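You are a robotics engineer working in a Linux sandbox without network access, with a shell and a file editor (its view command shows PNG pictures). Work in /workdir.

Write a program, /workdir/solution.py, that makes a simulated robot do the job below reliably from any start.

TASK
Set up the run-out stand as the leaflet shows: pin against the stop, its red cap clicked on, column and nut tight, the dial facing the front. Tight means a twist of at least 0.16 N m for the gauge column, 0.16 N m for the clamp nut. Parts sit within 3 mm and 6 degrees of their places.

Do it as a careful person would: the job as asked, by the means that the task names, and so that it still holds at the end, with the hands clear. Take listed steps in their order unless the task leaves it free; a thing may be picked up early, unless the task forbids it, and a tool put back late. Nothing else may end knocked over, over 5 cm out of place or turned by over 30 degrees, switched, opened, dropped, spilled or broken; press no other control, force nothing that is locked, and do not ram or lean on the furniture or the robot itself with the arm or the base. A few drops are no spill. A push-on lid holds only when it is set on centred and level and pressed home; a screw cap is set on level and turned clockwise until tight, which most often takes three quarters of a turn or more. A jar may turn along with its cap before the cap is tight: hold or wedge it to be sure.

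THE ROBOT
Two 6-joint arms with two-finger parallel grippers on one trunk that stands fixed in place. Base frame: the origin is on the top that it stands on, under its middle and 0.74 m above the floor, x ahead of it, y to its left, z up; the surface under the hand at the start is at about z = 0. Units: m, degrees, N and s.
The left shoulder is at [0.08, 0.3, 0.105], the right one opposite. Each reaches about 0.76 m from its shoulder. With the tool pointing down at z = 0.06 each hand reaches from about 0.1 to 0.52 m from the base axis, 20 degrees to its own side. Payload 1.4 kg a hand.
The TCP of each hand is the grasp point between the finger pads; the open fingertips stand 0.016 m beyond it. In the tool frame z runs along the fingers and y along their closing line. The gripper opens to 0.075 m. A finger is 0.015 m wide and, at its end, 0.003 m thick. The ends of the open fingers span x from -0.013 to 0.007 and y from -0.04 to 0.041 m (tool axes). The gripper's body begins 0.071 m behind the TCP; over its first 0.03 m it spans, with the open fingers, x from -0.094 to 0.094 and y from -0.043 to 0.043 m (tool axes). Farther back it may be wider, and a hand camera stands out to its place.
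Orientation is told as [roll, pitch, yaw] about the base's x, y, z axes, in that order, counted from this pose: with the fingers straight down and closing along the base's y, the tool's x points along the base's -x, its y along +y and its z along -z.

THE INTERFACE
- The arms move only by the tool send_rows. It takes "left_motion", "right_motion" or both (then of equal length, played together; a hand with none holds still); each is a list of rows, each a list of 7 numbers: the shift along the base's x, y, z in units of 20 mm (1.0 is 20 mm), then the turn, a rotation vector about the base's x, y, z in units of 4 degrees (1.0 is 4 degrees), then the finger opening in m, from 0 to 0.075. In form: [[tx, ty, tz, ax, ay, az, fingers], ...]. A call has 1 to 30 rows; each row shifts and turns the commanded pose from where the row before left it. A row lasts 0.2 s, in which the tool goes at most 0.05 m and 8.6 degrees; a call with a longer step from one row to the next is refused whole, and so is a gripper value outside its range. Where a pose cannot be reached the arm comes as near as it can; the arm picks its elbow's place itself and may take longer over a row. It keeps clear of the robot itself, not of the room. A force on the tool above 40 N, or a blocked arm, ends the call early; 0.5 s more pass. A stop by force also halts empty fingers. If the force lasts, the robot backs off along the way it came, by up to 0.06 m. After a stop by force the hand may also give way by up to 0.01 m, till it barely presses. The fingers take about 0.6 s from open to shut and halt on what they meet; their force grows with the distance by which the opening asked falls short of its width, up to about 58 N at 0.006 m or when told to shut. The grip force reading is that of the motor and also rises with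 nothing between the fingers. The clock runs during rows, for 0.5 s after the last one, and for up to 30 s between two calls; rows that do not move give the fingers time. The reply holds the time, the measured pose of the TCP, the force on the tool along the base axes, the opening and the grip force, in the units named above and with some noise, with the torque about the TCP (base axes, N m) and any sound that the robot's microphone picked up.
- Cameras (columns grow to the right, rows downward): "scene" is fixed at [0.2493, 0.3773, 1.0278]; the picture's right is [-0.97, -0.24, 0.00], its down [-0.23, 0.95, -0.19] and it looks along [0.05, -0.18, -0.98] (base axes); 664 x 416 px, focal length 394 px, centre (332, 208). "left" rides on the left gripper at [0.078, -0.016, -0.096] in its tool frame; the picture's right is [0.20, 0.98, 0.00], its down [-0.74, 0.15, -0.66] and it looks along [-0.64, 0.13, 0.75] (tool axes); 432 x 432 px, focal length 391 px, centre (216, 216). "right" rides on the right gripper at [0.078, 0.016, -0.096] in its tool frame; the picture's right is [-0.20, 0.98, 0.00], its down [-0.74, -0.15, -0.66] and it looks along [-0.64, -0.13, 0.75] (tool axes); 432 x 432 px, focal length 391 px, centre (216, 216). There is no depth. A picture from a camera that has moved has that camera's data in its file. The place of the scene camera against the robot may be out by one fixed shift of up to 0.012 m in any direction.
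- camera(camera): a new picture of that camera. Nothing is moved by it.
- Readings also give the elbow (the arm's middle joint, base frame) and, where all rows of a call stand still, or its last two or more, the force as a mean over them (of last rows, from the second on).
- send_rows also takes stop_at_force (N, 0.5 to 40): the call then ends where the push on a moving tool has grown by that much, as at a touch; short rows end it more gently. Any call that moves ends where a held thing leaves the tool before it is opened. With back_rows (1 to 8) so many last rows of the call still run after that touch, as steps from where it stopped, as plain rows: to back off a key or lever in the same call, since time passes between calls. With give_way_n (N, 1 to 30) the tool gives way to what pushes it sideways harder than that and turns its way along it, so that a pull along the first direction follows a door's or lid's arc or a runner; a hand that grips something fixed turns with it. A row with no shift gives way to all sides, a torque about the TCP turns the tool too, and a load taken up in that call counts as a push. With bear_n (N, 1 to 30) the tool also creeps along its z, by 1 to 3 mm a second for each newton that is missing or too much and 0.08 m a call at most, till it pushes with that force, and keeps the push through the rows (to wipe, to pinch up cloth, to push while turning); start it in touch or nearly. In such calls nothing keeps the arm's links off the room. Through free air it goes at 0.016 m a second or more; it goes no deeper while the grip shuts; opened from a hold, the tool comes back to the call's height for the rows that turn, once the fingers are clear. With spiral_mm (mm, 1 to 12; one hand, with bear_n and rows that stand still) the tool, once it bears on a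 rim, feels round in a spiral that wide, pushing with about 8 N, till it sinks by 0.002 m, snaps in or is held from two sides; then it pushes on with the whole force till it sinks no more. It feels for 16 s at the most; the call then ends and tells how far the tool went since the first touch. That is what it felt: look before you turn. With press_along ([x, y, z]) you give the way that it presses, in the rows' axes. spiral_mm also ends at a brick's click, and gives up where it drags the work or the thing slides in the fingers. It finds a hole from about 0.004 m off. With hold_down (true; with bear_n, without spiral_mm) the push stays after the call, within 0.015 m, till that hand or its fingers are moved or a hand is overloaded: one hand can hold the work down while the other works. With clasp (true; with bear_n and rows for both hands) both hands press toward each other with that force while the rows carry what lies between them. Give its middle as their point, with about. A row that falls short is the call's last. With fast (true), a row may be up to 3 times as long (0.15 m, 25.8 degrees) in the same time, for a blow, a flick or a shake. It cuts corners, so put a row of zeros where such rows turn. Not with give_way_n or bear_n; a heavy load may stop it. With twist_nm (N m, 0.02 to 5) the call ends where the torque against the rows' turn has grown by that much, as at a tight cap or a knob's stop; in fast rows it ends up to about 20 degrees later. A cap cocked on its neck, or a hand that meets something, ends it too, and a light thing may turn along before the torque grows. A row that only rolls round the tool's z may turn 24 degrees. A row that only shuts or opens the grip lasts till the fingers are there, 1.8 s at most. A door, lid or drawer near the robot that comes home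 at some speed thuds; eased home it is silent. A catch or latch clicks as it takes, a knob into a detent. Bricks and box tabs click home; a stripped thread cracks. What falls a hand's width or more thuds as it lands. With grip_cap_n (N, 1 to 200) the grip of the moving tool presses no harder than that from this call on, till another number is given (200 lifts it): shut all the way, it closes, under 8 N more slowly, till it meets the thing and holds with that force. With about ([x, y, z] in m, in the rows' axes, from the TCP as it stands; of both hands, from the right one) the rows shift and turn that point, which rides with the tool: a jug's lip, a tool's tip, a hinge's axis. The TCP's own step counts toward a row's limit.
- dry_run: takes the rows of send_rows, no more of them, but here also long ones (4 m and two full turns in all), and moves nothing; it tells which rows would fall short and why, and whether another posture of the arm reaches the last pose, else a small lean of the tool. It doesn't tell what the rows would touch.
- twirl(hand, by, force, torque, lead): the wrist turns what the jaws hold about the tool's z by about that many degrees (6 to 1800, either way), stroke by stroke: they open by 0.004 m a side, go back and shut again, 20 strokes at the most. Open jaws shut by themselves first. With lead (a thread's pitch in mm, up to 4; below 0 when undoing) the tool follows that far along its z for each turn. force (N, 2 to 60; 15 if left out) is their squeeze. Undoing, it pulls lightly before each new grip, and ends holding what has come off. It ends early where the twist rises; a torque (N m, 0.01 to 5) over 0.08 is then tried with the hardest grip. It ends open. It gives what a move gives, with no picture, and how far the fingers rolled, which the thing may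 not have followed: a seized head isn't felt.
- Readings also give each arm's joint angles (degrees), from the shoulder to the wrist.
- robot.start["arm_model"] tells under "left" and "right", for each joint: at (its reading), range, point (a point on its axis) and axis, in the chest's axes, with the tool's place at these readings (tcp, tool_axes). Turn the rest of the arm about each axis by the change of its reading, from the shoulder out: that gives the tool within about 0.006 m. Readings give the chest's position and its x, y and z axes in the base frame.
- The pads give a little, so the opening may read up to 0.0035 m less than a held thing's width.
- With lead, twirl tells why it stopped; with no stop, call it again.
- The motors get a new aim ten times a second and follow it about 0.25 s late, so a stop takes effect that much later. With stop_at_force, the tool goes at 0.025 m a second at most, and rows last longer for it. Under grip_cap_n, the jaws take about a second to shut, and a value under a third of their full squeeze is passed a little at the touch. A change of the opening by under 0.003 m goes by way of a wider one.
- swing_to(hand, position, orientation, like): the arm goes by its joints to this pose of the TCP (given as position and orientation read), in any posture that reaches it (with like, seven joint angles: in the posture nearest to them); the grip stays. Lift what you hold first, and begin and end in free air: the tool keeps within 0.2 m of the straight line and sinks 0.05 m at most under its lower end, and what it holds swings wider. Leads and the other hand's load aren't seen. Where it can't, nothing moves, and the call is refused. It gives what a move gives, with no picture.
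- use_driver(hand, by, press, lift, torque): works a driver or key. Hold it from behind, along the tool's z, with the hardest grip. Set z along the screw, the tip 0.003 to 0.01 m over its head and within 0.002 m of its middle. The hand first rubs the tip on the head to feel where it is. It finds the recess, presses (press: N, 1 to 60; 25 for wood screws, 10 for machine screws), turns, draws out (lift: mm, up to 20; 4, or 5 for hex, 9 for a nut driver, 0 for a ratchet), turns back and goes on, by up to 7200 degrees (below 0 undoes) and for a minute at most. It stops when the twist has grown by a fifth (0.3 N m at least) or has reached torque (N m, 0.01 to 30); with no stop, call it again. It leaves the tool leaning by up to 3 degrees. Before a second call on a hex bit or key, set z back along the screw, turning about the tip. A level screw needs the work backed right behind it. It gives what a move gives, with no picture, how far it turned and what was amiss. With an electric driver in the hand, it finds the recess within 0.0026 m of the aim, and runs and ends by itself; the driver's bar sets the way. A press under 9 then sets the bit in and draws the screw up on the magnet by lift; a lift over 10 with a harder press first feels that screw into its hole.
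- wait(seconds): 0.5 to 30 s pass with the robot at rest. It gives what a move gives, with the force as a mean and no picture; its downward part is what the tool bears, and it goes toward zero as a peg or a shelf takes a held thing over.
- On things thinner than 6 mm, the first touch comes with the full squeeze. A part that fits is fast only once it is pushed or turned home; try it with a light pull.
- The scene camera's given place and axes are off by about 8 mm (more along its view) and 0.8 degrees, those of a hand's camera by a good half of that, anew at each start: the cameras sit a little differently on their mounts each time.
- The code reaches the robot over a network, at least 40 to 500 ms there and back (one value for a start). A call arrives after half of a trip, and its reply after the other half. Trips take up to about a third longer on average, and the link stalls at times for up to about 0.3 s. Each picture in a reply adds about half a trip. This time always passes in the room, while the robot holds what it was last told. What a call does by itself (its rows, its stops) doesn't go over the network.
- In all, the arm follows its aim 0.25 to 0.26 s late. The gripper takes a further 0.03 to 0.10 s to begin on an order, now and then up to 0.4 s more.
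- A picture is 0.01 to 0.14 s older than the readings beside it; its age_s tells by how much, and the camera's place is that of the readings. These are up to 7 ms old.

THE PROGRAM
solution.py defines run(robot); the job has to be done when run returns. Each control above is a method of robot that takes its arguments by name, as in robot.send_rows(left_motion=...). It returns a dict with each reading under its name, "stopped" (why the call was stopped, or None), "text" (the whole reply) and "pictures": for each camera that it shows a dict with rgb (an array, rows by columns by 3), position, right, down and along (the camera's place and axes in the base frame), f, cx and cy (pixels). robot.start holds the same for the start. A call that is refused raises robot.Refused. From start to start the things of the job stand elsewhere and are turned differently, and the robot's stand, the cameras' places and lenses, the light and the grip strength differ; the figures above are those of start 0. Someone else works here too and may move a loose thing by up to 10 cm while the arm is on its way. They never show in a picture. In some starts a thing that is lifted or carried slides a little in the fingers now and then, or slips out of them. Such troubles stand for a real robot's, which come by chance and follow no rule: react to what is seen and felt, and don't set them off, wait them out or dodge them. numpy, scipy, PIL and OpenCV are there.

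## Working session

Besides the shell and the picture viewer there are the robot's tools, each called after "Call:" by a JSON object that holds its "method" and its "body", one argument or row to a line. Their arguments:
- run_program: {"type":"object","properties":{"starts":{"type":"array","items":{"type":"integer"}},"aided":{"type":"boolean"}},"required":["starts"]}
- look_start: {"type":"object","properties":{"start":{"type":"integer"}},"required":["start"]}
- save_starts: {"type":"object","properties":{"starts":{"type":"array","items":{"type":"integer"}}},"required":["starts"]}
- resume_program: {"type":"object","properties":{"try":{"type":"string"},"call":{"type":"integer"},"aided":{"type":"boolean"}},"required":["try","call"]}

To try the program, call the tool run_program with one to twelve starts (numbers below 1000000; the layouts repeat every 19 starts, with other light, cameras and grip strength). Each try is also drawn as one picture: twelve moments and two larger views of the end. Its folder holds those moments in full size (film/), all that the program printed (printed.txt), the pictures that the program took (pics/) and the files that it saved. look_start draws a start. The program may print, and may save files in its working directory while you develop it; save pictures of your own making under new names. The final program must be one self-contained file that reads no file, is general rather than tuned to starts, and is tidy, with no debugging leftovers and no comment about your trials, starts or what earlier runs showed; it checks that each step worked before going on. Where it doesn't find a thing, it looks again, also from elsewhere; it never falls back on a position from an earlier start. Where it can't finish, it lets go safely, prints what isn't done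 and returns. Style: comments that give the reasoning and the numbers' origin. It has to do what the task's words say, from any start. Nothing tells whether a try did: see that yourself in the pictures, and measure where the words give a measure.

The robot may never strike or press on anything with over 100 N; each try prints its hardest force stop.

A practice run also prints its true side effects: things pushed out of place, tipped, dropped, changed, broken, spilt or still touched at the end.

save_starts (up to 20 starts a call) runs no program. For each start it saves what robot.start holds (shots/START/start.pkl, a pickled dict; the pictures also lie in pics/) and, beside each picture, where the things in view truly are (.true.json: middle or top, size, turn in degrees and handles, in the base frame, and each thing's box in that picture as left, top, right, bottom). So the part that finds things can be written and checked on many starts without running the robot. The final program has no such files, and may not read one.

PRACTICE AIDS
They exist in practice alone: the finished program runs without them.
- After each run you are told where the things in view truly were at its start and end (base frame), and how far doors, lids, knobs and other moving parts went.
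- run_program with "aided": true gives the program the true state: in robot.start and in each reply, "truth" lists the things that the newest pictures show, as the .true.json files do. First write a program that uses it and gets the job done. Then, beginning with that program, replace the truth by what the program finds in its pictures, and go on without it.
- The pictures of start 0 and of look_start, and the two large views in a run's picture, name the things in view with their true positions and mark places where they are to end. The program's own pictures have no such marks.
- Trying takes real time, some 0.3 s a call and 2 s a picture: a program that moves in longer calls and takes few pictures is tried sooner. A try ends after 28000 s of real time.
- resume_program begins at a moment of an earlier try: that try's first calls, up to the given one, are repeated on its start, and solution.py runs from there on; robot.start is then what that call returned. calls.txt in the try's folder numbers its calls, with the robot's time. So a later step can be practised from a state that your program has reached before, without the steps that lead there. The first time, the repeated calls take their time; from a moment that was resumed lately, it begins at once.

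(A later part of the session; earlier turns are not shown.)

View /workdir/tmp/m.png

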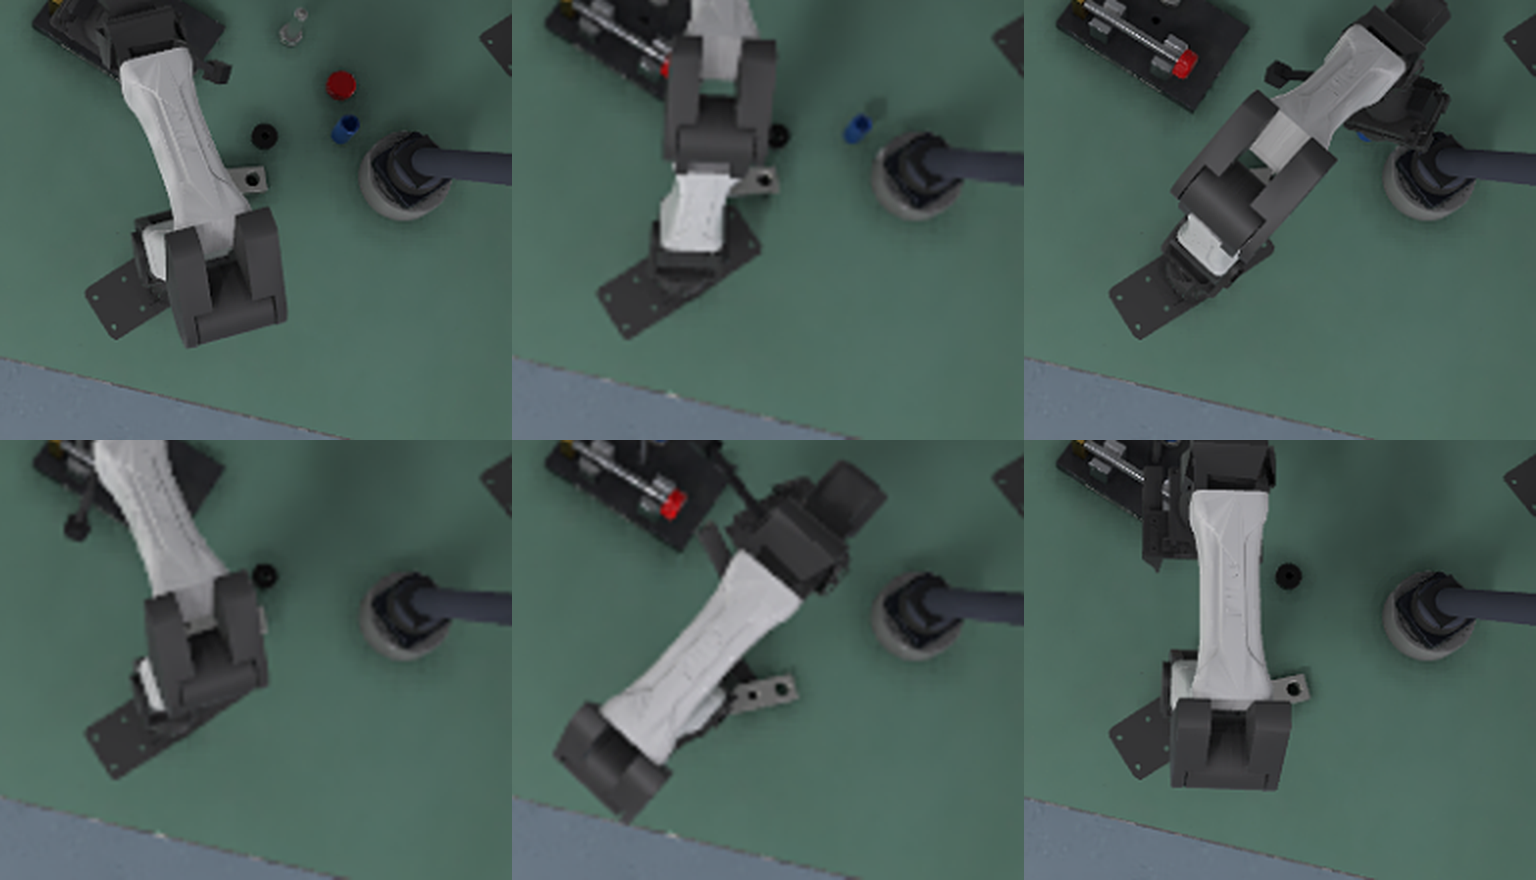

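```bash
cd /workdir; cat src/f_bench.py src/i_job.py
```

```text
# ---------------------------------------------------------------- what is known to be where

# A place for a part: its pose, the direction from which it is entered, how far the part slides in,
# how much it is disliked, and the pose that the part then sinks into, if that is another.
Place = namedtuple('Place', 'pose way depth cost ends', defaults=[Z, 0, 0, None])


class Thing:
    """Loose, it has a key in the survey; fitted, a seat on the plate."""

    def __init__(self, kind):
        self.kind, self.key, self.seat = kind, None, None


class Bench:
    """The map of the table, as one hand sees it."""
    # Shares of a thing's edge: 0.65 to 0.9 are found where it is, up to 0.5 where it is half a width off.
    FAINT, GOOD, SURE = 0.3, 0.45, 0.56

    def __init__(self, hand, idle):
        self.hand, self.idle, self.survey, self.body = hand, idle, hand.survey, robot_body([hand, idle], [idle])
        self.things, self.plate = [], Thing(PLATE)
        self.held, self.hold = None, None       # the thing in the hand, and its pose in the tool's frame
        self.unsure = Shape()                   # where things may stand that are not on the map
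        self.spots = []                         # on the table, where no stranger lies
        self.phantoms = []                      # things and poses at which they were sought in vain
        self.scene_eye = None
        self.keys = itertools.count()

    def pose(self, thing):
        if thing is self.held:
            return self.hand.tool @ self.hold
        return self.survey.poses[thing.key] if thing.seat is None else self.pose(self.plate) @ thing.seat

    def loose(self, kind):
        return [thing for thing in self.things if thing.kind is kind and thing.seat is None]

    def poses(self, kind):
        return [self.pose(thing) for thing in self.loose(kind)]

    def fitted(self):
        return [thing for thing in self.things if thing.seat is not None]

    def gauge_arm(self):
        return next(thing for thing in self.fitted() if thing.kind is ARM)

    def swing(self):
        """How far along the pin the gauge arm's front hole lies from its place."""
        return apply(self.gauge_arm().seat, ARM_FRONT)[0]

    def enter(self, thing, pose, covariance):
        """Put a thing on the map, or anew after it may have moved."""
        thing.key, thing.seat = next(self.keys), None
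        self.survey.place(thing.key, pose, covariance)
        if thing not in self.things:
            self.things.append(thing)

    def stand(self, parts=None):
        """The plate and some or all of the parts on it, as one shape."""
        shape = Shape().join(PLATE.shape, np.eye(4))
        for thing in self.fitted() if parts is None else parts:
            shape.join(thing.kind.shape, thing.seat)
        return shape

    def solids(self, but=(), seen_from=np.eye(4)):
        shape = Shape()
        for thing in self.things:
            if thing not in but:
                shape.fill(thing.kind.shape, inv(seen_from) @ self.pose(thing))
        return shape

    def screens(self, view, but):
        """All that may hide something in a picture, in the camera's frame."""
        shape = self.solids([*but, self.held], self.survey.camera(view.q))
        if self.held and self.held not in but:
            shape.fill(self.held.kind.shape, inv(self.survey.mount) @ self.hold)
        return shape

    def obstacles(self, but=()):
        shape = self.solids([*but, self.held]).fill(self.body, np.eye(4))
        for pose in self.poses(LEAFLET):
            shape.fill(WALL, pose)
        return shape

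    def space(self, gap=None, loaded=True, but=()):
        load = shape_balls(self.held.kind.shape, self.hold) if self.held and loaded else None
        gap = max(self.hand.gap, self.hand.opening) if gap is None else gap
        return Space(self.hand, self.obstacles(but).fill(self.unsure, np.eye(4)), gap, load)

    def sunk(self, thing):
        """How far a thing must rise to be out of the holder."""
        foot = self.pose(thing)[:3, 3]
        inside = any(HOLDER.shape.distance(apply(inv(holder), foot + 0.005 * Z)) < -0.003 for holder in self.poses(HOLDER))
        return HOLDER_TOP * MM - foot[2] if inside else 0.0

    def free_spots(self, thing):
        """Three spots on the table with room for a leaning hand, at a distance where the arm is nimble."""
        obstacles, foot, spots = self.obstacles([thing]), self.hand.arm.foot, []

        def worth(spot):
            return min(obstacles.distance(spot + 0.01 * Z), 0.1) - 0.5 * abs(np.linalg.norm(spot - foot) - 0.29)

        for spot in sorted(self.spots, key=worth, reverse=True):
            if len(spots) < 3 and all(np.linalg.norm(spot - other) > 0.08 for other in spots):
                spots.append(spot)
        return spots

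    def rests(self, thing):
        """Places where a part can lie while the hand takes a new grip."""
        kind, obstacles, spots, places = thing.kind, self.obstacles([thing]), self.free_spots(thing), []
        if kind in (CAP, NUT):      # from a higher place the hand can take a low part from the side
            spots += [apply(holder, MM * np.array([x, 0, HOLDER_TOP])) for holder in self.poses(HOLDER) for x in (-62, -27, 35, 62)]
            spots += [apply(self.pose(self.plate), MM * np.array([x, 35, SEAT])) for x in (-72, 72)]
        for stance, period in kind.stances[kind in HOLES:]:     # those from the holder cannot stand by themselves
            for spot, heading in itertools.product(spots, np.arange(0, period, 30)):
                pose = frame(about(Z, heading), spot) @ stance
                points = apply(pose, np.concatenate(kind.shape.corners))
                points[:, 2] = np.maximum(points[:, 2], spot[2] + 0.009)
                rolls = len(kind.turns) >= ROUND and abs(stance[2, 2]) < 0.9
                if obstacles.distance(points).min() > 0.007 and not (rolls and spot[2] > 0):
                    places.append(Place(pose, cost=9 * rolls))
        if kind is DIAL:            # in the gauge arm it can stand facing any way
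            hole = self.pose(self.plate) @ shifted(dict(STEPS)[DIAL], self.swing() * X)
            places += [Place(hole @ frame(about(Z, heading)), Z, kind.depth, 2) for heading in range(30, 360, 30)]
        return places

    def makeshift_rests(self):
        """Poses just over the table for the held part, in which the hand needs hardly lean."""
        corners, places = np.concatenate(self.held.kind.shape.corners), []
        for spot, lean, height in itertools.product(self.free_spots(self.held), (0, 25), (0.002, 0.008, 0.016)):
            R = about(Z, bearing(spot - self.hand.arm.foot)) @ about(Y, -lean) @ DOWN @ self.hold[:3, :3]
            pose = frame(R, spot - R @ self.held.kind.middle * [1, 1, 0] + (height - (corners @ R[2]).min()) * Z)
            places.append(Place(pose, cost=100 + height / MM, ends=pose))
        return places

    def unexplained(self, view, thing):
        """A picture without the edges of the other things on the map, which a lost one might be taken for."""
        eye, traces = self.survey.camera(view.q), []
        for other in self.things:
            if other is not thing and other is not self.held and other.seat is None:
                whole = other is self.plate
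                parts = [part for part in self.fitted() if whole and part is not thing]
                shape, screens = self.stand(parts) if whole else other.kind.shape, self.screens(view, [thing, other, *parts])
                seen = inv(eye) @ self.pose(other)
                if view.shows(apply(seen, other.kind.middle), other.kind.radius):
                    match = other.kind in (PLATE, HOLDER) and view.match(shape, seen, doubt(2, 0.5), screens, 1)
                    seen = match.pose if match and match.score > self.GOOD else seen
                    points, normals, _ = view.trace(shape, seen, screens)
                    traces.append((apply(seen, points), normals))
        return view.without(traces)

    def sight(self, view, thing, least=GOOD, off=0):
        """Look for a loose thing, or the whole stand, where the map has it, or some mm off; a good match refines the map."""
        whole = thing is self.plate
        shape = self.stand() if whole else thing.kind.shape
        expected, covariance = self.survey.expect(view.q, thing.key)
        spread = in_axes(doubt([off, off, 0.4 * off], [0.1 * off, 0.1 * off, 0.5 * off]), self.pose(thing)[:3, :3])
        match = view.match(shape, expected, covariance + spread, self.screens(view, [thing] + (self.fitted() if whole else [])))
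        if match: log('  sight', thing.kind.name, 'score %.2f len %d' % (match.score, match.length), six(offset(expected, match.pose)), snap(thing.kind.name, view, [(shape, match.pose)]))  #dbg
        if match and match.score > least:
            if off:
                self.enter(thing, self.pose(thing), spread)
            self.survey.add(thing.key, view.q, match)
            return match

    def hidden(self, view, thing):
        """Whether other things hide most of a thing in a picture."""
        seen = inv(self.survey.camera(view.q)) @ self.pose(thing)
        behind, alone = (view.trace(thing.kind.shape, seen, screens)[2].sum() for screens in (self.screens(view, [thing]), None))
        return behind < 0.6 * alone

    def way_round(self, view, thing, seen):
        """By how many edge points a picture speaks for a part at a pose, and against it lying end for end."""
        (edges, reverse), screens = TELLTALES[thing.kind], self.screens(view, [thing])
        matches = [view.match(edges, pose, doubt(0.4, 0.1), screens, 1) for pose in (seen, seen @ reverse)]
        return sum(sign * (match.score - self.GOOD) * match.length for sign, match in zip((1, -1), matches) if match)

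    def inspect(self, target, heading, slant, distance):
        """A picture of a point, from a heading (0 is the arm's side) and a slant from the vertical."""
        toward = about(Z, bearing(self.hand.arm.foot - target) + heading) @ about(Y, slant) @ Z
        if any(self.space().go(T) for T in self.space(OPEN).viewpoints(target, toward, distance)[:3]):
            return self.wide_look()

    def wide_look(self):
        if not self.held and self.hand.opening < OPEN:      # open fingers hide less
            self.hand.grip(OPEN)
        return self.hand.look()

    def scene(self):
        return View(self.hand.robot.camera(camera='scene')['pictures']['scene'])

    def watch(self, view=None):
        """Raise Missing if a picture shows bare mat where the map has a thing: it may now stand in the way."""
        eye = self.survey.camera(view.q) if view else self.scene_eye
        if eye is None:
            return
        view = view or self.scene()
        for thing in self.things:
            kind, seen = thing.kind, inv(eye) @ self.pose(thing)
            # A pin or a rod mirrors the mat too well for this test.
            if thing.seat is None and thing is not self.held and kind not in (PIN, ROD, LEAFLET):
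                if view.shows(apply(seen, kind.middle), -kind.radius):
                    mask = view.cover(kind.shape, seen)
                    share = (view.colours[cv2.dilate(mask, np.ones((7, 7))) > 0] != MAT).sum() / mask.sum()
                    if share < 0.3: log('   watch', kind.name, 'scene' if view.q is None else 'hand', '%.2f' % share)  #dbg
                    if share < (0.5 if kind in (PLATE, HOLDER) else 0.03):
                        raise Missing(thing)


# ---------------------------------------------------------------- the job

class Job:
    """Goes through the leaflet's steps, and makes good what goes wrong on the way."""
    TRIES = 10      # for one step

    def __init__(self, robot):
        self.robot, self.hands = robot, [Hand(robot, side) for side in ('left', 'right')]
        self.bench = self.finder = self.fitter = None
        self.parts = {}     # the thing that serves for each step, once it is chosen
        self.askew = set()  # the steps whose parts look a little off and cannot be taken out again

    def begin(self):
        """Find the work, with the arm that is nearer to it."""
        for hand in self.hands:
            hand.draw_in()
        feet, known = np.array([hand.arm.foot for hand in self.hands]), robot_body(self.hands, self.hands)
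        scene = View(self.robot.camera(camera='scene')['pictures']['scene'])
        leaflet, middle = in_scene(scene, LEAFLET, known, feet), np.array([0.3, 0, 0])
        if leaflet is not None:
            known.fill(LEAFLET.shape, leaflet).fill(WALL, leaflet)
            middle = apply(leaflet, -0.29 * Y)      # the work lies in front of it
        plate = in_scene(scene, PLATE, known, feet)
        middle = middle if plate is None else plate[:3, 3]
        for hand in sorted(self.hands, key=lambda hand: np.linalg.norm(hand.arm.foot - middle)):
            log('arm', hand.side, middle, leaflet is not None and show(leaflet))  #dbg
            self.bench = Bench(hand, self.hands[hand is self.hands[0]])
            self.finder, self.fitter = Finder(self.bench, middle), Fitter(self.bench)
            if leaflet is not None:
                self.bench.enter(Thing(LEAFLET), leaflet, doubt([20, 20, 0.5], [0.3, 0.3, 2]))
            if self.finder.first():
                return
        raise Setback('no base plate is to be seen within reach')

    def recover(self, trouble, thing, seat, attempt):
        """Get the hand clear and the map right; where trouble comes again, the part gets a shove or a new grip."""
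        bench, hand, fitter = self.bench, self.bench.hand, self.fitter
        lost, hints = getattr(trouble, 'thing', None), []
        if isinstance(trouble, Dropped):
            lost, width, hand.width = bench.held, hand.width, None
            hints = [bench.survey.poses[lost.key]]
            bench.enter(lost, bench.pose(lost), doubt(5, 5))
            bench.held = None
            hand.grip(width + PLAY / 2)
        elif lost in bench.things:
            bench.phantoms.append((lost, bench.pose(lost)))
        fitter.withdraw()
        if isinstance(trouble, Cornered) and attempt > 1:
            lost = trouble.cornered
            fitter.shove(lost)
        if lost:
            self.finder.again(lost, bench.pose(lost), hints + [bench.pose(bench.plate) @ seat] * (lost is thing))
            fitter.looked_for = lost
        elif bench.held and attempt % 2 == 0:
            fitter.put_away(seat)

    def step(self, number, trouble=None):
        (kind, seat), bench = STEPS[number], self.bench
        if number not in self.parts:
            goal = apply(bench.pose(bench.plate), seat[:3, 3])
            self.parts[number] = min(bench.loose(kind), key=lambda thing: np.linalg.norm(bench.pose(thing)[:3, 3] - goal))
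        thing, bench.hand.barred = self.parts[number], []
        for attempt in range(self.TRIES):
            log('STEP', number, kind.name, trouble or '', 't=%.0f' % bench.hand.reply['time']); dump(bench, number, attempt)  #dbg
            try:
                if trouble:
                    print('%s: %.80s' % (kind.name, trouble))
                    self.recover(trouble, thing, seat, attempt)
                    if not bench.held and not isinstance(trouble, (Missing, Cornered)):     # the mishap may have upset other parts
                        self.check(number)
                if thing not in bench.things:
                    raise Missing(thing)
                self.fitter.fit(thing, seat)
                return attempt == 0
            except Setback as setback:
                trouble = setback
            if isinstance(trouble, Cornered) and alike(kind, bench.pose(thing), bench.pose(bench.plate) @ seat, 0.008):
                thing.seat = seat       # it is built in, and a shove would upset the rest
                self.askew.add(number)
                return False
        raise GivenUp('gave up on the ' + kind.name)

    def check(self, steps):
        """Look the stand over from both sides, and fit anew what has left its place since one of the first steps."""
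        bench, fitter = self.bench, self.fitter
        # What is screwed on, or has the column through it, cannot be knocked off.
        doubtful = {number: self.parts[number] for number in range(steps)
                    if STEPS[number][0] in (VEE, STOP, PIN, CAP, DIAL) and number not in self.askew}
        for heading in -45, 45:
            view = doubtful and bench.inspect(apply(bench.pose(bench.plate), 0.07 * Z), heading, 50, 0.28)
            for number, thing in list(doubtful.items()) if view else ():
                # The cap gets a closer look, as it shows best whether the pin still lies against the stop.
                if thing.kind is not CAP and fitter.measure(view, thing, STEPS[number][1])[1] < give(thing.kind):
                    del doubtful[number]
        log('doubtful', list(doubtful))  #dbg
        for number, thing in doubtful.items():
            try:
                fitter.confirm(thing, STEPS[number][1])
            except Setback as setback:
                self.step(number, setback)

    def work(self):
        self.begin()
        for number in range(len(STEPS)):
            if not self.step(number) or number == len(STEPS) - 1:     # a part that fell may have hit another
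                self.check(number + 1)

    def finish(self):
        """Put down what the hand still holds, and draw it clear."""
        bench = self.bench
        for _ in range(4 if bench else 0):
            try:
                self.fitter.withdraw()
                if bench.held:
                    self.fitter.set_down(bench.rests(bench.held))
                if bench.space().reach(np.r_[bench.hand.q[0], Hand.DRAWN_IN]):
                    return
            except Dropped:
                bench.held = bench.hand.width = None
            except Setback as setback:
                print(setback)
                bench.scene_eye = None      # a thing that has been moved need not be found any more


def run(robot):
    job = Job(robot)
    try:
        job.work()
    except (Setback, GivenUp, robot.Refused) as setback:
        print(setback)
    finally:
        job.finish()
    done = {number for number, thing in job.parts.items() if thing.seat is not None} - job.askew
    undone = [kind.name for number, (kind, _) in enumerate(STEPS) if number not in done]
    print('Not in place: ' + ', '.join(undone) if undone else 'The stand is set up.')
    log('END', undone, judge(job))  #dbg
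```

```bash
cd /workdir; cat src/c_arm.py
```

```text
# ---------------------------------------------------------------- the arm and its errors

def read_pose(reply, side):
    R = Rotation.from_euler('xyz', reply[side + '_orientation'], degrees=True).as_matrix()
    return frame(R @ DOWN, reply[side + '_position'])


def camera_pose(picture):
    axes = np.array([picture['right'], picture['down'], picture['along']]).T
    return frame(Rotation.from_matrix(axes).as_matrix(), picture['position'])


class Arm:
    """A turn about z, three hinges about y, then x and z through the wrist point.

    Lengths and limits come from arm_model. Angles count from the arm standing straight up.
    """

    def __init__(self, start, side):
        model, real = start['arm_model'][side], [0, 1, 3, 4, 5, 6]     # the third joint is a blank
        chest = np.array(start['chest position'])
        point, axis = np.array(model['point'])[real] + chest, unit(np.array(model['axis'])[real])
        tool = frame(Rotation.from_matrix(np.array(model['tool_axes']).T).as_matrix(), model['tcp'] + chest)
        wrist = point[5] + axis[5] * (axis[5] @ (point[4] - point[5]))
        self.foot = np.r_[point[0, :2], 0.0]
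        self.shoulder = np.array([np.linalg.norm((point[1] - self.foot)[:2]), point[1, 2]])
        self.links = np.linalg.norm(np.diff(np.r_[point[1:4], [wrist]], axis=0), axis=1)
        self.wrist = apply(inv(tool), wrist)
        q = self.solve(tool)
        sign = np.sign((self.chain(q)[1] * axis).sum(1))
        travel = DEG * (np.array(model['range'])[real] - np.array(model['at'])[real, None])
        self.limits = np.sort(q[:, None] + sign[:, None] * travel, axis=1)

    def chain(self, q):
        """The tool's pose, the joints' axes and a point on each, for one posture or a stack."""
        c, s = np.cos(q)[..., None], np.sin(q)[..., None]
        ahead = c[..., 0, :] * X + s[..., 0, :] * Y
        left = np.cross(Z, ahead)
        points = [self.foot + 0 * ahead, self.foot + self.shoulder[0] * ahead + self.shoulder[1] * Z]
        for i, length in enumerate(self.links):
            pitch = q[..., 1:i + 2].sum(-1)[..., None]
            along = np.sin(pitch) * ahead + np.cos(pitch) * Z
            points.append(points[-1] + length * along)
        x = np.cross(left, along)
        y, z = c[..., 4, :] * left + s[..., 4, :] * along, c[..., 4, :] * along - s[..., 4, :] * left
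        T = np.zeros(q.shape[:-1] + (4, 4)) + np.eye(4)
        T[..., :3, :3] = np.stack([c[..., 5, :] * x + s[..., 5, :] * y, c[..., 5, :] * y - s[..., 5, :] * x, z], -1)
        T[..., :3, 3] = points[-1] - T[..., :3, :3] @ self.wrist
        return T, np.stack([Z + 0 * z, left, left, left, x, z], -2), np.stack(points + points[-1:], -2)

    def solve(self, T):
        """The joint angles for one pose or a stack; NaN beyond the arm's length."""
        R = T[..., :3, :3]
        w = T[..., :3, 3] + R @ self.wrist - self.foot
        heading = np.arctan2(w[..., 1], w[..., 0])
        c, s = np.cos(heading)[..., None], np.sin(heading)[..., None]
        ahead, left = c * R[..., 0, :] + s * R[..., 1, :], c * R[..., 1, :] - s * R[..., 0, :]
        pitch = np.arctan2(ahead[..., 2], R[..., 2, 2]) % (2 * np.pi)
        a, b, drop = self.links
        r = np.hypot(w[..., 0], w[..., 1]) - self.shoulder[0] - drop * np.sin(pitch)
        z = w[..., 2] - self.shoulder[1] - drop * np.cos(pitch)
        with np.errstate(invalid='ignore'):
            elbow = np.arccos((r * r + z * z - a * a - b * b) / (2 * a * b))
        lift = np.arctan2(r, z) - np.arctan2(b * np.sin(elbow), a + b * np.cos(elbow))
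        side, roll = -np.arcsin(np.clip(left[..., 2], -1, 1)), np.arctan2(left[..., 0], left[..., 1])
        return np.stack([heading, lift, elbow, pitch - lift - elbow, side, roll], -1)

    def margin(self, q):
        """Degrees to the nearest joint limit; an elbow within 10 degrees of straight counts as one."""
        room = np.minimum(q - self.limits[:, 0], self.limits[:, 1] - q).min(-1)
        return np.nan_to_num(np.minimum(room, q[..., 2] - 10 * DEG) / DEG, nan=-99)


class Survey:
    """Least squares over all sightings, for the arm's errors and the things' places together.

    The errors are an offset of each joint, a sag of the three hinges that grows with the
    lever of what hangs on them, and the camera's seat on the hand.
    """
    PLAY = 0.12 * DEG       # what stays unexplained in each joint from one posture to the next
    USUAL = DEG * np.array([0, 0, 0, 0, 0, 0, 0.45, 1.5, 1.5])
    # An offset of the first joint would only turn the whole map, so it is held at zero.
    SPREAD = DEG * np.array([0.01, 0.7, 0.7, 3, 3, 3, 0.5, 0.7, 0.7])

    def __init__(self, arm, mount):
        self.arm, self.mount = arm, mount
        self.errors = self.USUAL.copy()
        self.mount_prior = (mount, doubt(4, 0.4))
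        self.poses, self.priors, self.sightings = {}, {}, []
        self.adjust(1)

    @staticmethod
    def effect(q):
        """How the nine error terms enter the six joints."""
        reach = np.sin(np.cumsum(q[..., 1:4], -1)) * [1.0, 0.63, 0.3]      # each link's share of the load
        lever = np.cumsum(reach[..., ::-1], -1)[..., ::-1] - [1.0, 0.6, 0]   # counted from mid-table
        E = np.zeros(q.shape + (9,))
        E[..., range(6), range(6)] = 1
        E[..., [1, 2, 3], [6, 7, 8]] = lever
        return E

    def true_joints(self, q):
        return q + self.effect(q) @ self.errors

    def motor_joints(self, T):
        """The readings at which the tool truly is at T."""
        true = q = self.arm.solve(T)
        for _ in range(2):
            q = true - self.effect(q) @ self.errors
        return q

    def tool(self, q):
        return self.arm.chain(self.true_joints(q))[0]

    def camera(self, q):
        return self.tool(q) @ self.mount

    def _linearise(self, q, pose):
        """The pose in the camera's frame, and how it changes with the errors and with play."""
        tool, axes, points = self.arm.chain(self.true_joints(q))
        R, seen = pose[:3, :3], inv(tool @ self.mount) @ pose
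        joints = -np.c_[np.cross(axes, pose[:3, 3] - points) @ R, axes @ R].T
        play = joints @ joints.T * self.PLAY ** 2 + doubt(0.2, 0.15)
        return seen, np.c_[joints @ self.effect(q), -carried(seen)], play

    def _columns(self, key):
        return np.r_[:15, 15 + 6 * list(self.poses).index(key) + np.arange(6)]

    def expect(self, q, key):
        """Where the camera should see a thing, with the covariance of that."""
        seen, J, play = self._linearise(q, self.poses[key])
        J, columns = np.c_[J, np.eye(6)], self._columns(key)
        return seen, J @ self.covariance[np.ix_(columns, columns)] @ J.T + play

    def view_doubt(self, q, pose):
        """The covariance that the arm's errors alone give to the sight of a pose."""
        _, J, play = self._linearise(q, pose)
        return J @ self.covariance[:15, :15] @ J.T + play

    def place(self, key, pose, covariance):
        self.poses[key], self.priors[key] = pose, (pose, covariance)
        self.adjust(1)

    def add(self, key, q, match):
        soften = np.linalg.inv(np.eye(6) + match.H @ self._linearise(q, self.poses[key])[2])
        self.sightings.append((key, q, match.pose, soften @ match.H, soften @ match.b))
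        self.adjust(2)

    def adjust(self, rounds):
        size = 15 + 6 * len(self.poses)
        for _ in range(rounds):
            A, g = np.zeros((size, size)), np.zeros(size)
            A[:9, :9], g[:9] = np.diag(self.SPREAD ** -2), (self.USUAL - self.errors) / self.SPREAD ** 2
            bodies = [(self.mount, self.mount_prior)] + [(self.poses[k], self.priors[k]) for k in self.poses]
            for i, (now, (mean, covariance)) in enumerate(bodies):
                block = slice(9 + 6 * i, 15 + 6 * i)
                A[block, block] = np.linalg.inv(covariance)
                g[block] = A[block, block] @ offset(now, mean)
            for key, q, seen, H, b in self.sightings:
                expected, J, _ = self._linearise(q, self.poses[key])
                J, columns, miss = np.c_[J, np.eye(6)], self._columns(key), offset(expected, seen)
                trust = 1 / np.sqrt(1 + miss @ H @ miss / 12)       # a wrong match must not drag the rest along
                A[np.ix_(columns, columns)] += trust * J.T @ H @ J
                g[columns] += trust * J.T @ (b + H @ miss)
            self.covariance = np.linalg.inv(A)
            step = self.covariance @ g
            self.errors = self.errors + step[:9]
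            self.mount = nudge(self.mount, step[9:15])
            for key in self.poses:
                self.poses[key] = nudge(self.poses[key], step[self._columns(key)[15:]])
```

```bash
cd /workdir; cat src/e_hand.py
```

```text
# ---------------------------------------------------------------- moving one hand

class Hand:
    """Takes true poses and postures, and turns them into rows for the motors."""
    STICK = DEG * np.array([0.05, 0.12, 0.2, 0.5, 0.5, 0.45])      # by how much friction makes each joint trail
    MOST_SAG = DEG * np.array([0.5, 0.8, 1, 1, 0.7, 0.7])          # a greater miss is not weight but an obstacle
    GIVE = 1 / np.array([220, 450, 400, 28, 20, 19])                # radians for each N m, from presses on the work
    DRAWN_IN = DEG * np.array([-25, 101, 99, 0, 0])                 # joints 2 to 6, with the hand well above the parts

    def __init__(self, robot, side):
        self.robot, self.side, self.arm = robot, side, Arm(robot.start, side)
        self.note(robot.start)
        self.aim, self.opening = self.read, OPEN        # the commanded pose is followed in the readings' terms
        self.sure = True                                # whether aim is exact; a stop leaves it a few mm off
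        self.sense, self.sag = np.zeros(6), np.zeros(6)     # the command leads by sense * STICK + sag
        self.width, self.snapped = None, False          # of what it holds; whether a snap was heard
        self.barred = []                                # postures that it has found no way to
        self.nominal = inv(self.read) @ camera_pose(robot.start['pictures'][side])
        self.survey = Survey(self.arm, self.nominal)

    def note(self, reply):
        self.reply, self.read = reply, read_pose(reply, self.side)
        self.q, self.gap = self.arm.solve(self.read), reply[self.side + '_finger_gap']
        self.force, self.moment = (np.array(reply[self.side + name]) for name in ('_contact_force', '_moment'))

    @property
    def tool(self):
        return self.survey.tool(self.q)

    def _row(self, step):
        return [*(step[:3] / 0.02).tolist(), *(step[3:] / (4 * DEG)).tolist(), self.opening]

    def send(self, aims, **options):
        """Rows through the commanded poses; gives the reason if they did not all run."""
        rows = []
        for step in map(difference, [self.aim, *aims], aims):
            count = int(max(np.linalg.norm(step[:3]) / 0.048, np.linalg.norm(step[3:]) / (8.4 * DEG))) + 1
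            rows += count * [self._row(step / count)]
        self.aim = aims[-1]
        for first in range(0, len(rows), 30):
            self.note(self.robot.send_rows(**{self.side + '_motion': rows[first:first + 30]}, **options))
            tap(self, aims[-1], len(rows), options)  #dbg
            self.snapped |= any(sound in str(self.reply.get('heard')) for sound in ('snap', 'click'))
            short = [key for key in self.reply if key.startswith(self.side + ' hand')]
            stopped = self.reply['stopped'] or ''.join(short)
            if stopped or 'bear_n' in options:      # the robot has dropped the other rows, or gone its own way
                self.aim, self.sure, self.sense = self.read, False, np.zeros(6)
                log('   STOP', stopped, self.force, self.gap)  #dbg
            if self.width and self.gap < self.width - 0.006:
                raise Dropped('the part has slipped out of the fingers')
            if stopped:
                return stopped

    def follow(self, postures, lead=0, **options):
        """Go through the given readings, each joint's command ahead of it by its friction."""
        commands = []
        for before, q in zip([self.q, *postures], postures):
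            self.sense = np.clip(self.sense + (q - before) / (0.2 * DEG), -1, 1)
            commands.append(q + self.sense * self.STICK + self.sag + lead)
        return self.send(self.arm.chain(np.array(commands))[0], **options)

    def must(self, postures, **options):
        stopped = self.follow(postures, **options)
        if stopped:
            raise Setback('the arm did not get through: ' + stopped)

    def press(self, T, point, force):
        """At a true pose, push with a point of the tool: each joint's command leads by what that force bends it.

        The wrist is ten times softer than the arm, so a command that merely lay beyond the work would push askew.
        """
        q = self.survey.motor_joints(T)
        _, axes, joints = self.arm.chain(self.survey.true_joints(q))
        if np.isnan(q).any():
            raise Setback('the way leads out of reach')
        self.must([q, q], lead=self.GIVE * (np.cross(axes, apply(T, point) - joints) @ force))

    def grip(self, opening, **options):
        self.opening = float(np.clip(opening, 0, OPEN))
        self.send([self.aim] * 2, **options)

    def resume(self):
        """In free air, make the commanded pose a known one again; rows only tell steps from it."""
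        if not self.sure:
            read = self.read
            try:
                self.note(self.robot.swing_to(hand=self.side, position=self.reply[self.side + '_position'],
                                              orientation=self.reply[self.side + '_orientation'],
                                              like=self.reply[self.side + '_joint angles']))
            except self.robot.Refused:
                log('   resume refused')  #dbg
                return
            self.aim, self.sure, self.sense = read, True, np.zeros(6)

    def paced(self, postures, speed):
        """Postures along straight lines in joint space that ease in and out; speed is in metres a row."""
        fine = np.concatenate([np.linspace(a, b, 40) for a, b in zip(postures, postures[1:])])
        poses = self.arm.chain(fine)[0]
        swing = np.linalg.norm(np.diff(poses[:, :3, :3], axis=0), axis=(1, 2)) / 2 ** 0.5
        way = np.r_[0, np.cumsum(np.maximum(np.linalg.norm(np.diff(poses[:, :3, 3], axis=0), axis=1), 0.27 * swing))]
        marks = [0.0]
        while marks[-1] < way[-1]:
            marks.append(marks[-1] + min(speed, 0.004 + 0.45 * min(1.6 * marks[-1], way[-1] - marks[-1])))
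        return np.stack([np.interp(marks[1:] or marks, way, joint) for joint in fine.T], 1)

    def draw_in(self):
        """Up and in toward the arm's own foot, without a swing to the side, where nothing has been seen yet."""
        first = self.arm.solve(shifted(self.read, 0.04 * Z - 0.07 * about(Z, self.q[0] / DEG)[:, 0]))
        first = np.clip(first, self.arm.limits[:, 0] + 3 * DEG, self.arm.limits[:, 1] - 3 * DEG)
        self.must(self.paced([self.q, first, np.r_[self.q[0], self.DRAWN_IN]], 0.03))

    def objection(self, postures):
        """What the robot, which keeps clear of itself, has against this way, if anything."""
        aims = self.arm.chain(np.array([q for q in postures if not np.isnan(q).any()]))[0]
        rows = [self._row(step) for step in map(difference, [self.aim, *aims], aims)]
        try:
            text = self.robot.dry_run(**{self.side + '_motion': rows})['text']
        except self.robot.Refused as refusal:
            return str(refusal)
        return text if 'short' in text else ''

    def line(self, T, step=0.008, start=None, **options):
        """Straight to a true pose, in rows of that length at the most."""
        start = self.tool if start is None else start
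        way = difference(start, T)
        count = int(max(np.linalg.norm(way[:3]), 0.2 * np.linalg.norm(way[3:])) / step) + 1
        postures = self.survey.motor_joints(np.array([moved(start, way * (i + 1) / count) for i in range(count)]))
        if np.isnan(postures).any():
            raise Setback('the way leads out of reach')
        self.must(postures, **options)

    def settle(self, T, point=(0, 0, 0), within=0.0007, tries=4):
        """Come to rest with a point of the tool as near as may be to where it is at T."""
        self.line(T)
        want, goal = self.survey.motor_joints(T), apply(T, point)
        for _ in range(tries):
            tool, axes, joints = self.arm.chain(self.survey.true_joints(self.q))
            miss, level = goal - apply(tool, point), np.linalg.norm(difference(tool, T)[3:]) < 0.5 * DEG
            if level and np.linalg.norm(miss) < within:
                break
            behind = want - self.q
            self.sag = np.clip(self.sag + 0.6 * behind * (self.sense * np.sign(behind) > 0.99), -self.MOST_SAG, self.MOST_SAG)
            if level:       # the wrist sticks most, so the three big joints make up the rest
                want = self.q + np.r_[np.linalg.solve(np.cross(axes[:3], goal - joints[:3]).T, miss), 0, 0, 0]
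                self.sense[3:] *= 0.5
            else:
                want = self.survey.motor_joints(T)
            self.must([want])

    def look(self):
        reply = self.robot.camera(camera=self.side)
        note_truth(reply)  #dbg
        picture = reply['pictures'][self.side]
        self.read = camera_pose(picture) @ inv(self.nominal)
        self.q = self.arm.solve(self.read)
        view = View(picture, self.q, self.gap)
        view.set_hand(self.survey.mount)
        return view

    def seat_camera(self, view):
        """Fit the fingers in a picture: that tells where the camera sits on the hand."""
        mount, covariance = self.survey.mount_prior
        to_tool = carried(inv(mount))
        covariance = to_tool @ covariance @ to_tool.T
        match = View(view.picture, view.q, view.gap).match(fingers(view.gap), inv(mount), covariance)
        if match and match.score > 0.45:
            to_camera = carried(inv(match.pose))
            covariance = np.linalg.inv(np.linalg.inv(covariance) + 0.1 * match.H)   # neighbouring points err alike
            self.survey.mount_prior = (inv(match.pose), to_camera @ covariance @ to_camera.T)
            self.survey.adjust(2)
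            return True
        return False


# ---------------------------------------------------------------- keeping clear

def robot_body(hands, resting, shift=0.0):
    """The feet of both arms, the arms that do not move, and the camera mast, which the map may have shifted along x.

    The mast is made thick at the height of the wrist's motors, as the robot itself keeps that far from it.
    """
    body = Shape().lathe([(55, 0, 0), (55, 60, 0), (30, 110, 0), (30, 170, 0), (55, 220, 0), (55, 900, 0)], shift / MM * X)
    for hand in hands:
        body.fill(Shape().block((-38, -101, 0), (38, 101, 22)).lathe([(40, 0, 0), (40, 140, 0)]), frame(p=hand.arm.foot))
    for hand in resting:
        tool, _, joints = hand.arm.chain(hand.q)
        for a, b in zip(joints[1:4] / MM, joints[2:5] / MM):
            body.lathe([(50, -45, 0), (50, np.linalg.norm(b - a) + 45, 0)], a, unit(b - a))
        body.fill(Shape().block((-100, -65, -170), (100, 65, -50)).block((-65, -60, -50), (10, 60, 16)), tool)
    return body


def hand_balls(gap, mount):
    """Balls (centre, radius) in tool axes that fill the fingers, the gripper's body and the camera."""
    balls, half = [], gap / 2 / MM
    for z in (13, 7, 0, -8, -17, -27, -39, -52):
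        back, front, inner, outer = (np.interp(-z, -FINGER[:, 0], column) for column in FINGER.T[1:])
        r = (outer - inner) / 2
        for x in np.linspace(back + r, front - r, 2 + int((front - back) / 25)):
            balls += [(x, side * (half + inner + r), z, r) for side in (-1, 1)]
    roots = [(-84, 24, -62, 12), (-78, 14, -66, 14), (-54, 17, -66, 15), (-28, 17, -66, 15), (-4, 18, -66, 14)]
    balls += [(x, side * (half + y), z, r) for x, y, z, r in roots for side in (-1, 1)]
    balls += [(x, y, -80, 15) for x in (-81, -44, -7) for y in (-29, 0, 29)]        # the fingers' rails
    balls += [(-44, 0, -108, 36), (-44, 0, -150, 36), (-82, 0, -102, 18)]           # the motors
    camera = apply(mount, [0, 0, -0.013]) / MM                                      # a 26 mm cube on a stalk
    balls += [(*camera, 21)] + [(*(camera + s * ([-15, 0, -110] - camera)), 10) for s in (0.3, 0.55, 0.8)]
    return np.array(balls) * MM


def link_balls(axes, joints):
    """Centres and radii of balls along the forearm and round the wrist's motors, for a stack of postures."""
    centres = [(1 - s) * joints[:, 2] + s * joints[:, 3] for s in (0.3, 0.5, 0.75, 1)]
    return np.stack(centres + [joints[:, 4], joints[:, 4] - 0.062 * axes[:, 4]], 1), np.array([0.045] * 4 + [0.04, 0.044])


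def shape_balls(shape, pose):
    """Points all over a shape's solids, as balls of no size."""
    points = []
    for corners in shape.corners:
        corners = corners[::1 + len(corners) // 13]
        for a, b in itertools.combinations(corners, 2):
            points += list(np.linspace(a, b, 2 + int(np.linalg.norm(b - a) / 0.012)))
    points, kept = np.array(points), []
    far = np.linalg.norm(points - points.mean(0), axis=1)
    while len(kept) < 60 and far.max() > 0.004:
        kept.append(points[far.argmax()])
        far = np.minimum(far if len(kept) > 1 else np.inf, np.linalg.norm(points - kept[-1], axis=1))
    return np.c_[apply(pose, kept), np.zeros(len(kept))]


class Space:
    """How much room the arm has among given obstacles, and ways that keep it."""
    # The robot keeps the hand out of a tube round its upper arm and a box over its foot; sizes from dry runs.
    ROUND_UPPER_ARM, OVER_FOOT = 0.046, [0.041, 0.108, 0.064]
    FAR = 0.04                                  # more room than this is of no interest
    TRAVEL = [0.4, 0.4, 0.3, 0.2, 0.2, 0.1]     # how far each joint moves the hand, in metres a radian

    def __init__(self, hand, obstacles, gap, load=None):
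        self.hand, self.survey, self.obstacles, self.load = hand, hand.survey, obstacles, load
        self.balls = balls = hand_balls(gap, self.survey.mount)
        # Balls go in groups, and only the groups that come near a solid's box are tested against it.
        groups = np.digitize(balls[:, 2], [-0.058, -0.02]) + 3 * (balls[:, 0] > 0.02)
        self.groups = [balls[groups == group] for group in set(groups)] + ([] if load is None else [load])
        self.boxes = np.array([(corners.min(0), corners.max(0)) for corners in obstacles.corners])

    def _clearance(self, centres, radii):
        room = np.minimum((centres[..., 2] - radii).min(1), self.FAR)
        low, high = (centres - radii[:, None]).min(1), (centres + radii[:, None]).max(1)
        apart = np.maximum(self.boxes[:, 0, None] - high, low - self.boxes[:, 1, None]).max(2)
        for i in np.argsort(apart.min(1)):
            near = (apart[i] < room) & (room > -0.03)
            if near.any():
                points, planes = centres[near], self.obstacles.solids[i]
                outside = np.maximum(self.boxes[i, 0] - points, points - self.boxes[i, 1]).max(2)
                close = outside - radii < room[near, None]
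                outside[close] = np.maximum(outside[close], (points[close] @ planes[:, :3].T + planes[:, 3]).max(1))
                room[near] = np.minimum(room[near], (outside - radii).min(1))
        return room

    def room(self, q):
        """For each posture, the least distance to an obstacle or the table."""
        tool, axes, joints = self.hand.arm.chain(self.survey.true_joints(q))
        room = self._clearance(*link_balls(axes, joints))
        for balls in self.groups:
            free = room > -0.03
            if free.any():
                centres = balls[:, :3] @ tool[free, :3, :3].transpose(0, 2, 1) + tool[free, None, :3, 3]
                room[free] = np.minimum(room[free], self._clearance(centres, balls[:, 3]))
        near = (room > -0.03) & (np.linalg.norm((tool[:, :3, 3] - self.hand.arm.foot)[:, :2], axis=1) < 0.25)
        room[near] = np.minimum(room[near], self._leave(q[near]))
        return room

    def _leave(self, q):
        """How far the hand is from where the robot, going by its readings, would not let it go."""
        arm, radii = self.hand.arm, self.balls[:, 3]
        tool, _, joints = arm.chain(q)
        centres = self.balls[:, :3] @ tool[:, :3, :3].transpose(0, 2, 1) + tool[:, None, :3, 3]
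        spokes, upper = centres - joints[:, 1, None], (joints[:, 2] - joints[:, 1])[:, None]
        along = np.clip((spokes * upper).sum(2, keepdims=True) / arm.links[0] ** 2, 0, 1)
        to_arm = np.linalg.norm(spokes - along * upper, axis=2) - self.ROUND_UPPER_ARM
        to_foot = np.linalg.norm(np.maximum(abs(centres - arm.foot) - self.OVER_FOOT, 0), axis=2)
        return (np.minimum(to_arm, to_foot) - radii).min(1)

    def cost(self, poses, spare=0.008):
        """For each row of poses that the tool is to pass: 0 if easy, more if tight, inf if not possible."""
        q = self.survey.motor_joints(poses)
        margin = self.hand.arm.margin(q).min(1)
        cost, ok = np.full(len(q), np.inf), margin > 2
        for barred in self.hand.barred:
            ok &= np.linalg.norm((q - barred) * self.TRAVEL, axis=2).min(1) > 0.025
        if ok.any():
            room = self.room(q[ok].reshape(-1, 6)).reshape(-1, q.shape[1]).min(1)
            cost[ok] = np.where(room > 0.1 * spare, 6 * np.maximum(0, 1 - room / spare) ** 2, np.inf)
            cost[ok] += 2 * np.maximum(0, 1 - margin[ok] / 10) ** 2
        return cost

    def _raised(self, q, up, inward):
        """A posture higher up and nearer to the arm's foot; the tool tilts where the wrist runs out."""
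        arm = self.hand.arm
        T = shifted(arm.chain(q)[0], up * Z - inward * about(Z, q[0] / DEG)[:, 0])
        return np.clip(arm.solve(T), arm.limits[:, 0] + 3 * DEG, arm.limits[:, 1] - 3 * DEG)

    def _price(self, route, least):
        dense = np.concatenate([np.linspace(a, b, 2 + int(abs(b - a).max() / (2.5 * DEG))) for a, b in zip(route, route[1:])])
        steps = np.linalg.norm(np.diff(dense, axis=0) * self.TRAVEL, axis=1)
        way, room = np.r_[0, np.cumsum(steps)], self.room(dense)
        # The tool strays by up to a centimetre when it moves fast, less where it eases in and out.
        need = np.minimum(0.02, np.minimum(room[0] + 0.3 * way, room[-1] + 0.3 * (way[-1] - way)))
        return np.inf if room.min() < least else way[-1] + 3 * np.maximum(0, need - room).max() / 0.02

    def _low_route(self, goal, least):
        """The cheapest way through a lattice round the direct one, where it costs to hold the load high.

        What slips out of the fingers low down lands softly and stays near.
        """
        arm, start = self.hand.arm, self.hand.q
        direct = arm.chain(np.linspace(start, goal, 3 + int(np.linalg.norm((goal - start) * self.TRAVEL) / 0.015)))[0]
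        chord = (direct[-1] - direct[0])[:3, 3] + 0.002 * about(Z, start[0] / DEG)[:, 1]
        sides, ups = np.arange(-5, 6)[:, None, None] * 0.022 * unit(np.cross(Z, chord)), np.arange(-8, 13)[:, None] * 0.012 * Z
        places = direct[:, None, None, :3, 3] + sides + ups
        swing = np.angle(((places - arm.foot) @ [1, 1j, 0]) / ((direct[:, None, None, :3, 3] - arm.foot) @ [1, 1j, 0]))
        poses = np.tile(direct[:, None, None], places.shape[1:3] + (1, 1))
        poses[..., :3, 3] = places
        poses[..., :3, :3] = Rotation.from_rotvec(swing.reshape(-1, 1) * Z).as_matrix().reshape(swing.shape + (3, 3)) @ poses[..., :3, :3]
        q = np.clip(arm.solve(poses), arm.limits[:, 0] + 2 * DEG, arm.limits[:, 1] - 2 * DEG).reshape(-1, 6)
        index, room = np.arange(len(q)).reshape(swing.shape), np.zeros(len(q))
        ends = index[[0, -1], 5, 8]
        q[ends] = start, goal
        tool = self.survey.tool(np.nan_to_num(q))
        height = (tool[:, 2, :3] @ self.load[:, :3].T).min(1) + tool[:, 2, 3]
        ok = ~np.isnan(q).any(1) & (height > 0.005) & (height < 0.07 + max(0.08, *height[ends]))
        room[ok] = np.minimum(self.room(q[ok]), height[ok] - 0.005)
        toll = 1 + height / 0.03 + 40 * np.maximum(0, 1 - room / 0.022) ** 2
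        steps = [(index[tuple(slice(max(0, -d), -d if d > 0 else None) for d in step)].ravel(),
                  index[tuple(slice(max(0, d), d if d < 0 else None) for d in step)].ravel())
                 for step in itertools.product((0, 1), (-1, 0, 1), (-1, 0, 1)) if any(step)]
        a, b = np.concatenate(steps, 1)
        a, b = (end[np.minimum(room[a], room[b]) > max(least - 0.005, 0)] for end in (a, b))
        lengths = np.hypot(np.linalg.norm((tool[a] - tool[b])[:, :3, 3], axis=1), 0.1 * np.linalg.norm(q[a] - q[b], axis=1))
        graph = coo_matrix((lengths * (toll[a] + toll[b]), (a, b)), (len(q), len(q))).tocsr()
        before, nodes = dijkstra(graph, indices=ends[0], return_predecessors=True)[1], [ends[1]]
        while before[nodes[0]] >= 0:
            nodes.insert(0, before[nodes[0]])
        route = q[nodes]
        route[1:-1] = (route[:-2] + 2 * route[1:-1] + route[2:]) / 4
        return [list(route)] if len(route) > 1 and self._price(route, least) < np.inf else []

    def routes(self, goal):
        """Lists of postures from where the arm is to the goal, the easy ones first."""
        start = self.hand.q
        least = min(0.008, *self.room(np.array([start, goal]))) - 0.002
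        if self.load is not None:
            yield from self._low_route(goal, least)
        fine = 0.25 + np.linalg.norm((goal - start) * self.TRAVEL)
        heights = [self.hand.arm.chain(q)[0][2, 3] for q in (start, goal)]
        options, poor = [[start, goal]], []
        for inward, up in itertools.product((0, 0.06, 0.14), (0.02, 0.05, 0.09, 0.14, 0.2)):
            a, b = (self._raised(q, max(heights) + up - z, inward) for q, z in zip((start, goal), heights))
            first, last = (self._raised(q, min(up, 0.05), 0) for q in (start, goal))
            options += [start, a, goal], [start, b, goal], [start, a, b, goal], [start, first, a, b, last, goal]
        for route in options:
            if not np.isnan(route).any():
                price = self._price(route, least)
                if price < fine:
                    yield route
                elif price < np.inf:
                    poor.append((price, route))
        for _, route in sorted(poor, key=lambda entry: entry[0]):
            yield route

    def reach(self, goal, speed=0.035, then=()):
        """Go to a posture by a free way, if the robot would also go on from there to further poses."""
        hand = self.hand
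        if not hand.arm.margin(goal) > 1:
            return False
        if not hand.width and abs(hand.gap - hand.opening) > 0.004:     # a dry run goes by the fingers as they are
            hand.grip(hand.opening)
        # It lets a pose pass that falls a few mm short at the arm's own foot, so it is asked for more.
        then = [*then, *(shifted(T, 0.008 * unit((hand.arm.foot - T[:3, 3]) * [1, 1, 0])) for T in then[-1:])]
        for route in itertools.islice(self.routes(goal), 5 * (self.room(goal[None])[0] > 0)):
            postures = hand.paced(route, speed)
            objection = hand.objection([*postures[::-1 - len(postures) // 24][::-1], *map(self.survey.motor_joints, then)])
            if not objection:
                hand.sag *= 0.5     # it differs with the posture
                hand.must(postures)
                hand.resume()
                return True
            log('   objection', objection[:200].replace('\n', ' '))  #dbg
            if 'no clear posture' in objection:     # it is the last pose, whatever the route
                break
        log('   no route', (goal / DEG).round())  #dbg
        hand.barred.append(goal)
        return False

    def go(self, T, speed=0.035, then=()):
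        return self.reach(self.survey.motor_joints(T), speed, then)

    def viewpoints(self, target, toward, distance, below=0.2):
        """Tool poses, best first, from which the camera looks at a point from a given direction.

        below sets the point that far (as a slope) from the picture's middle, away from the fingers.
        Near the arm's own foot there is only room for a look from closer by.
        """
        heading = bearing(target - self.hand.arm.foot)
        grid = np.array(list(itertools.product(range(-105, 106, 15), range(-50, 41, 10), (-25, 0, 25), (1, 0.8, 0.62))))
        R, closer = about(Z, heading) @ Rotation.from_euler('ZYX', grid[:, :3], degrees=True).as_matrix() @ DOWN, grid[:, 3]
        mount = self.survey.mount
        sight = R @ mount[:3, :3] @ unit([0, -below, 1])
        poses = np.tile(np.eye(4), (len(R), 1, 1))
        poses[:, :3, :3], poses[:, :3, 3] = R, target - distance * closer[:, None] * sight - R @ mount[:3, 3]
        q = self.survey.motor_joints(poses)
        cost = np.arccos(np.clip(-sight @ toward, -1, 1)) / (10 * DEG) + 0.3 * abs(q - self.hand.q).sum(1) + 20 * (1 - closer)
        cost += np.where(self.hand.arm.margin(q) > 4, 2 * self.cost(poses[:, None], 0.03), np.inf)
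        return [poses[i] for i in np.argsort(cost) if cost[i] < np.inf]
```

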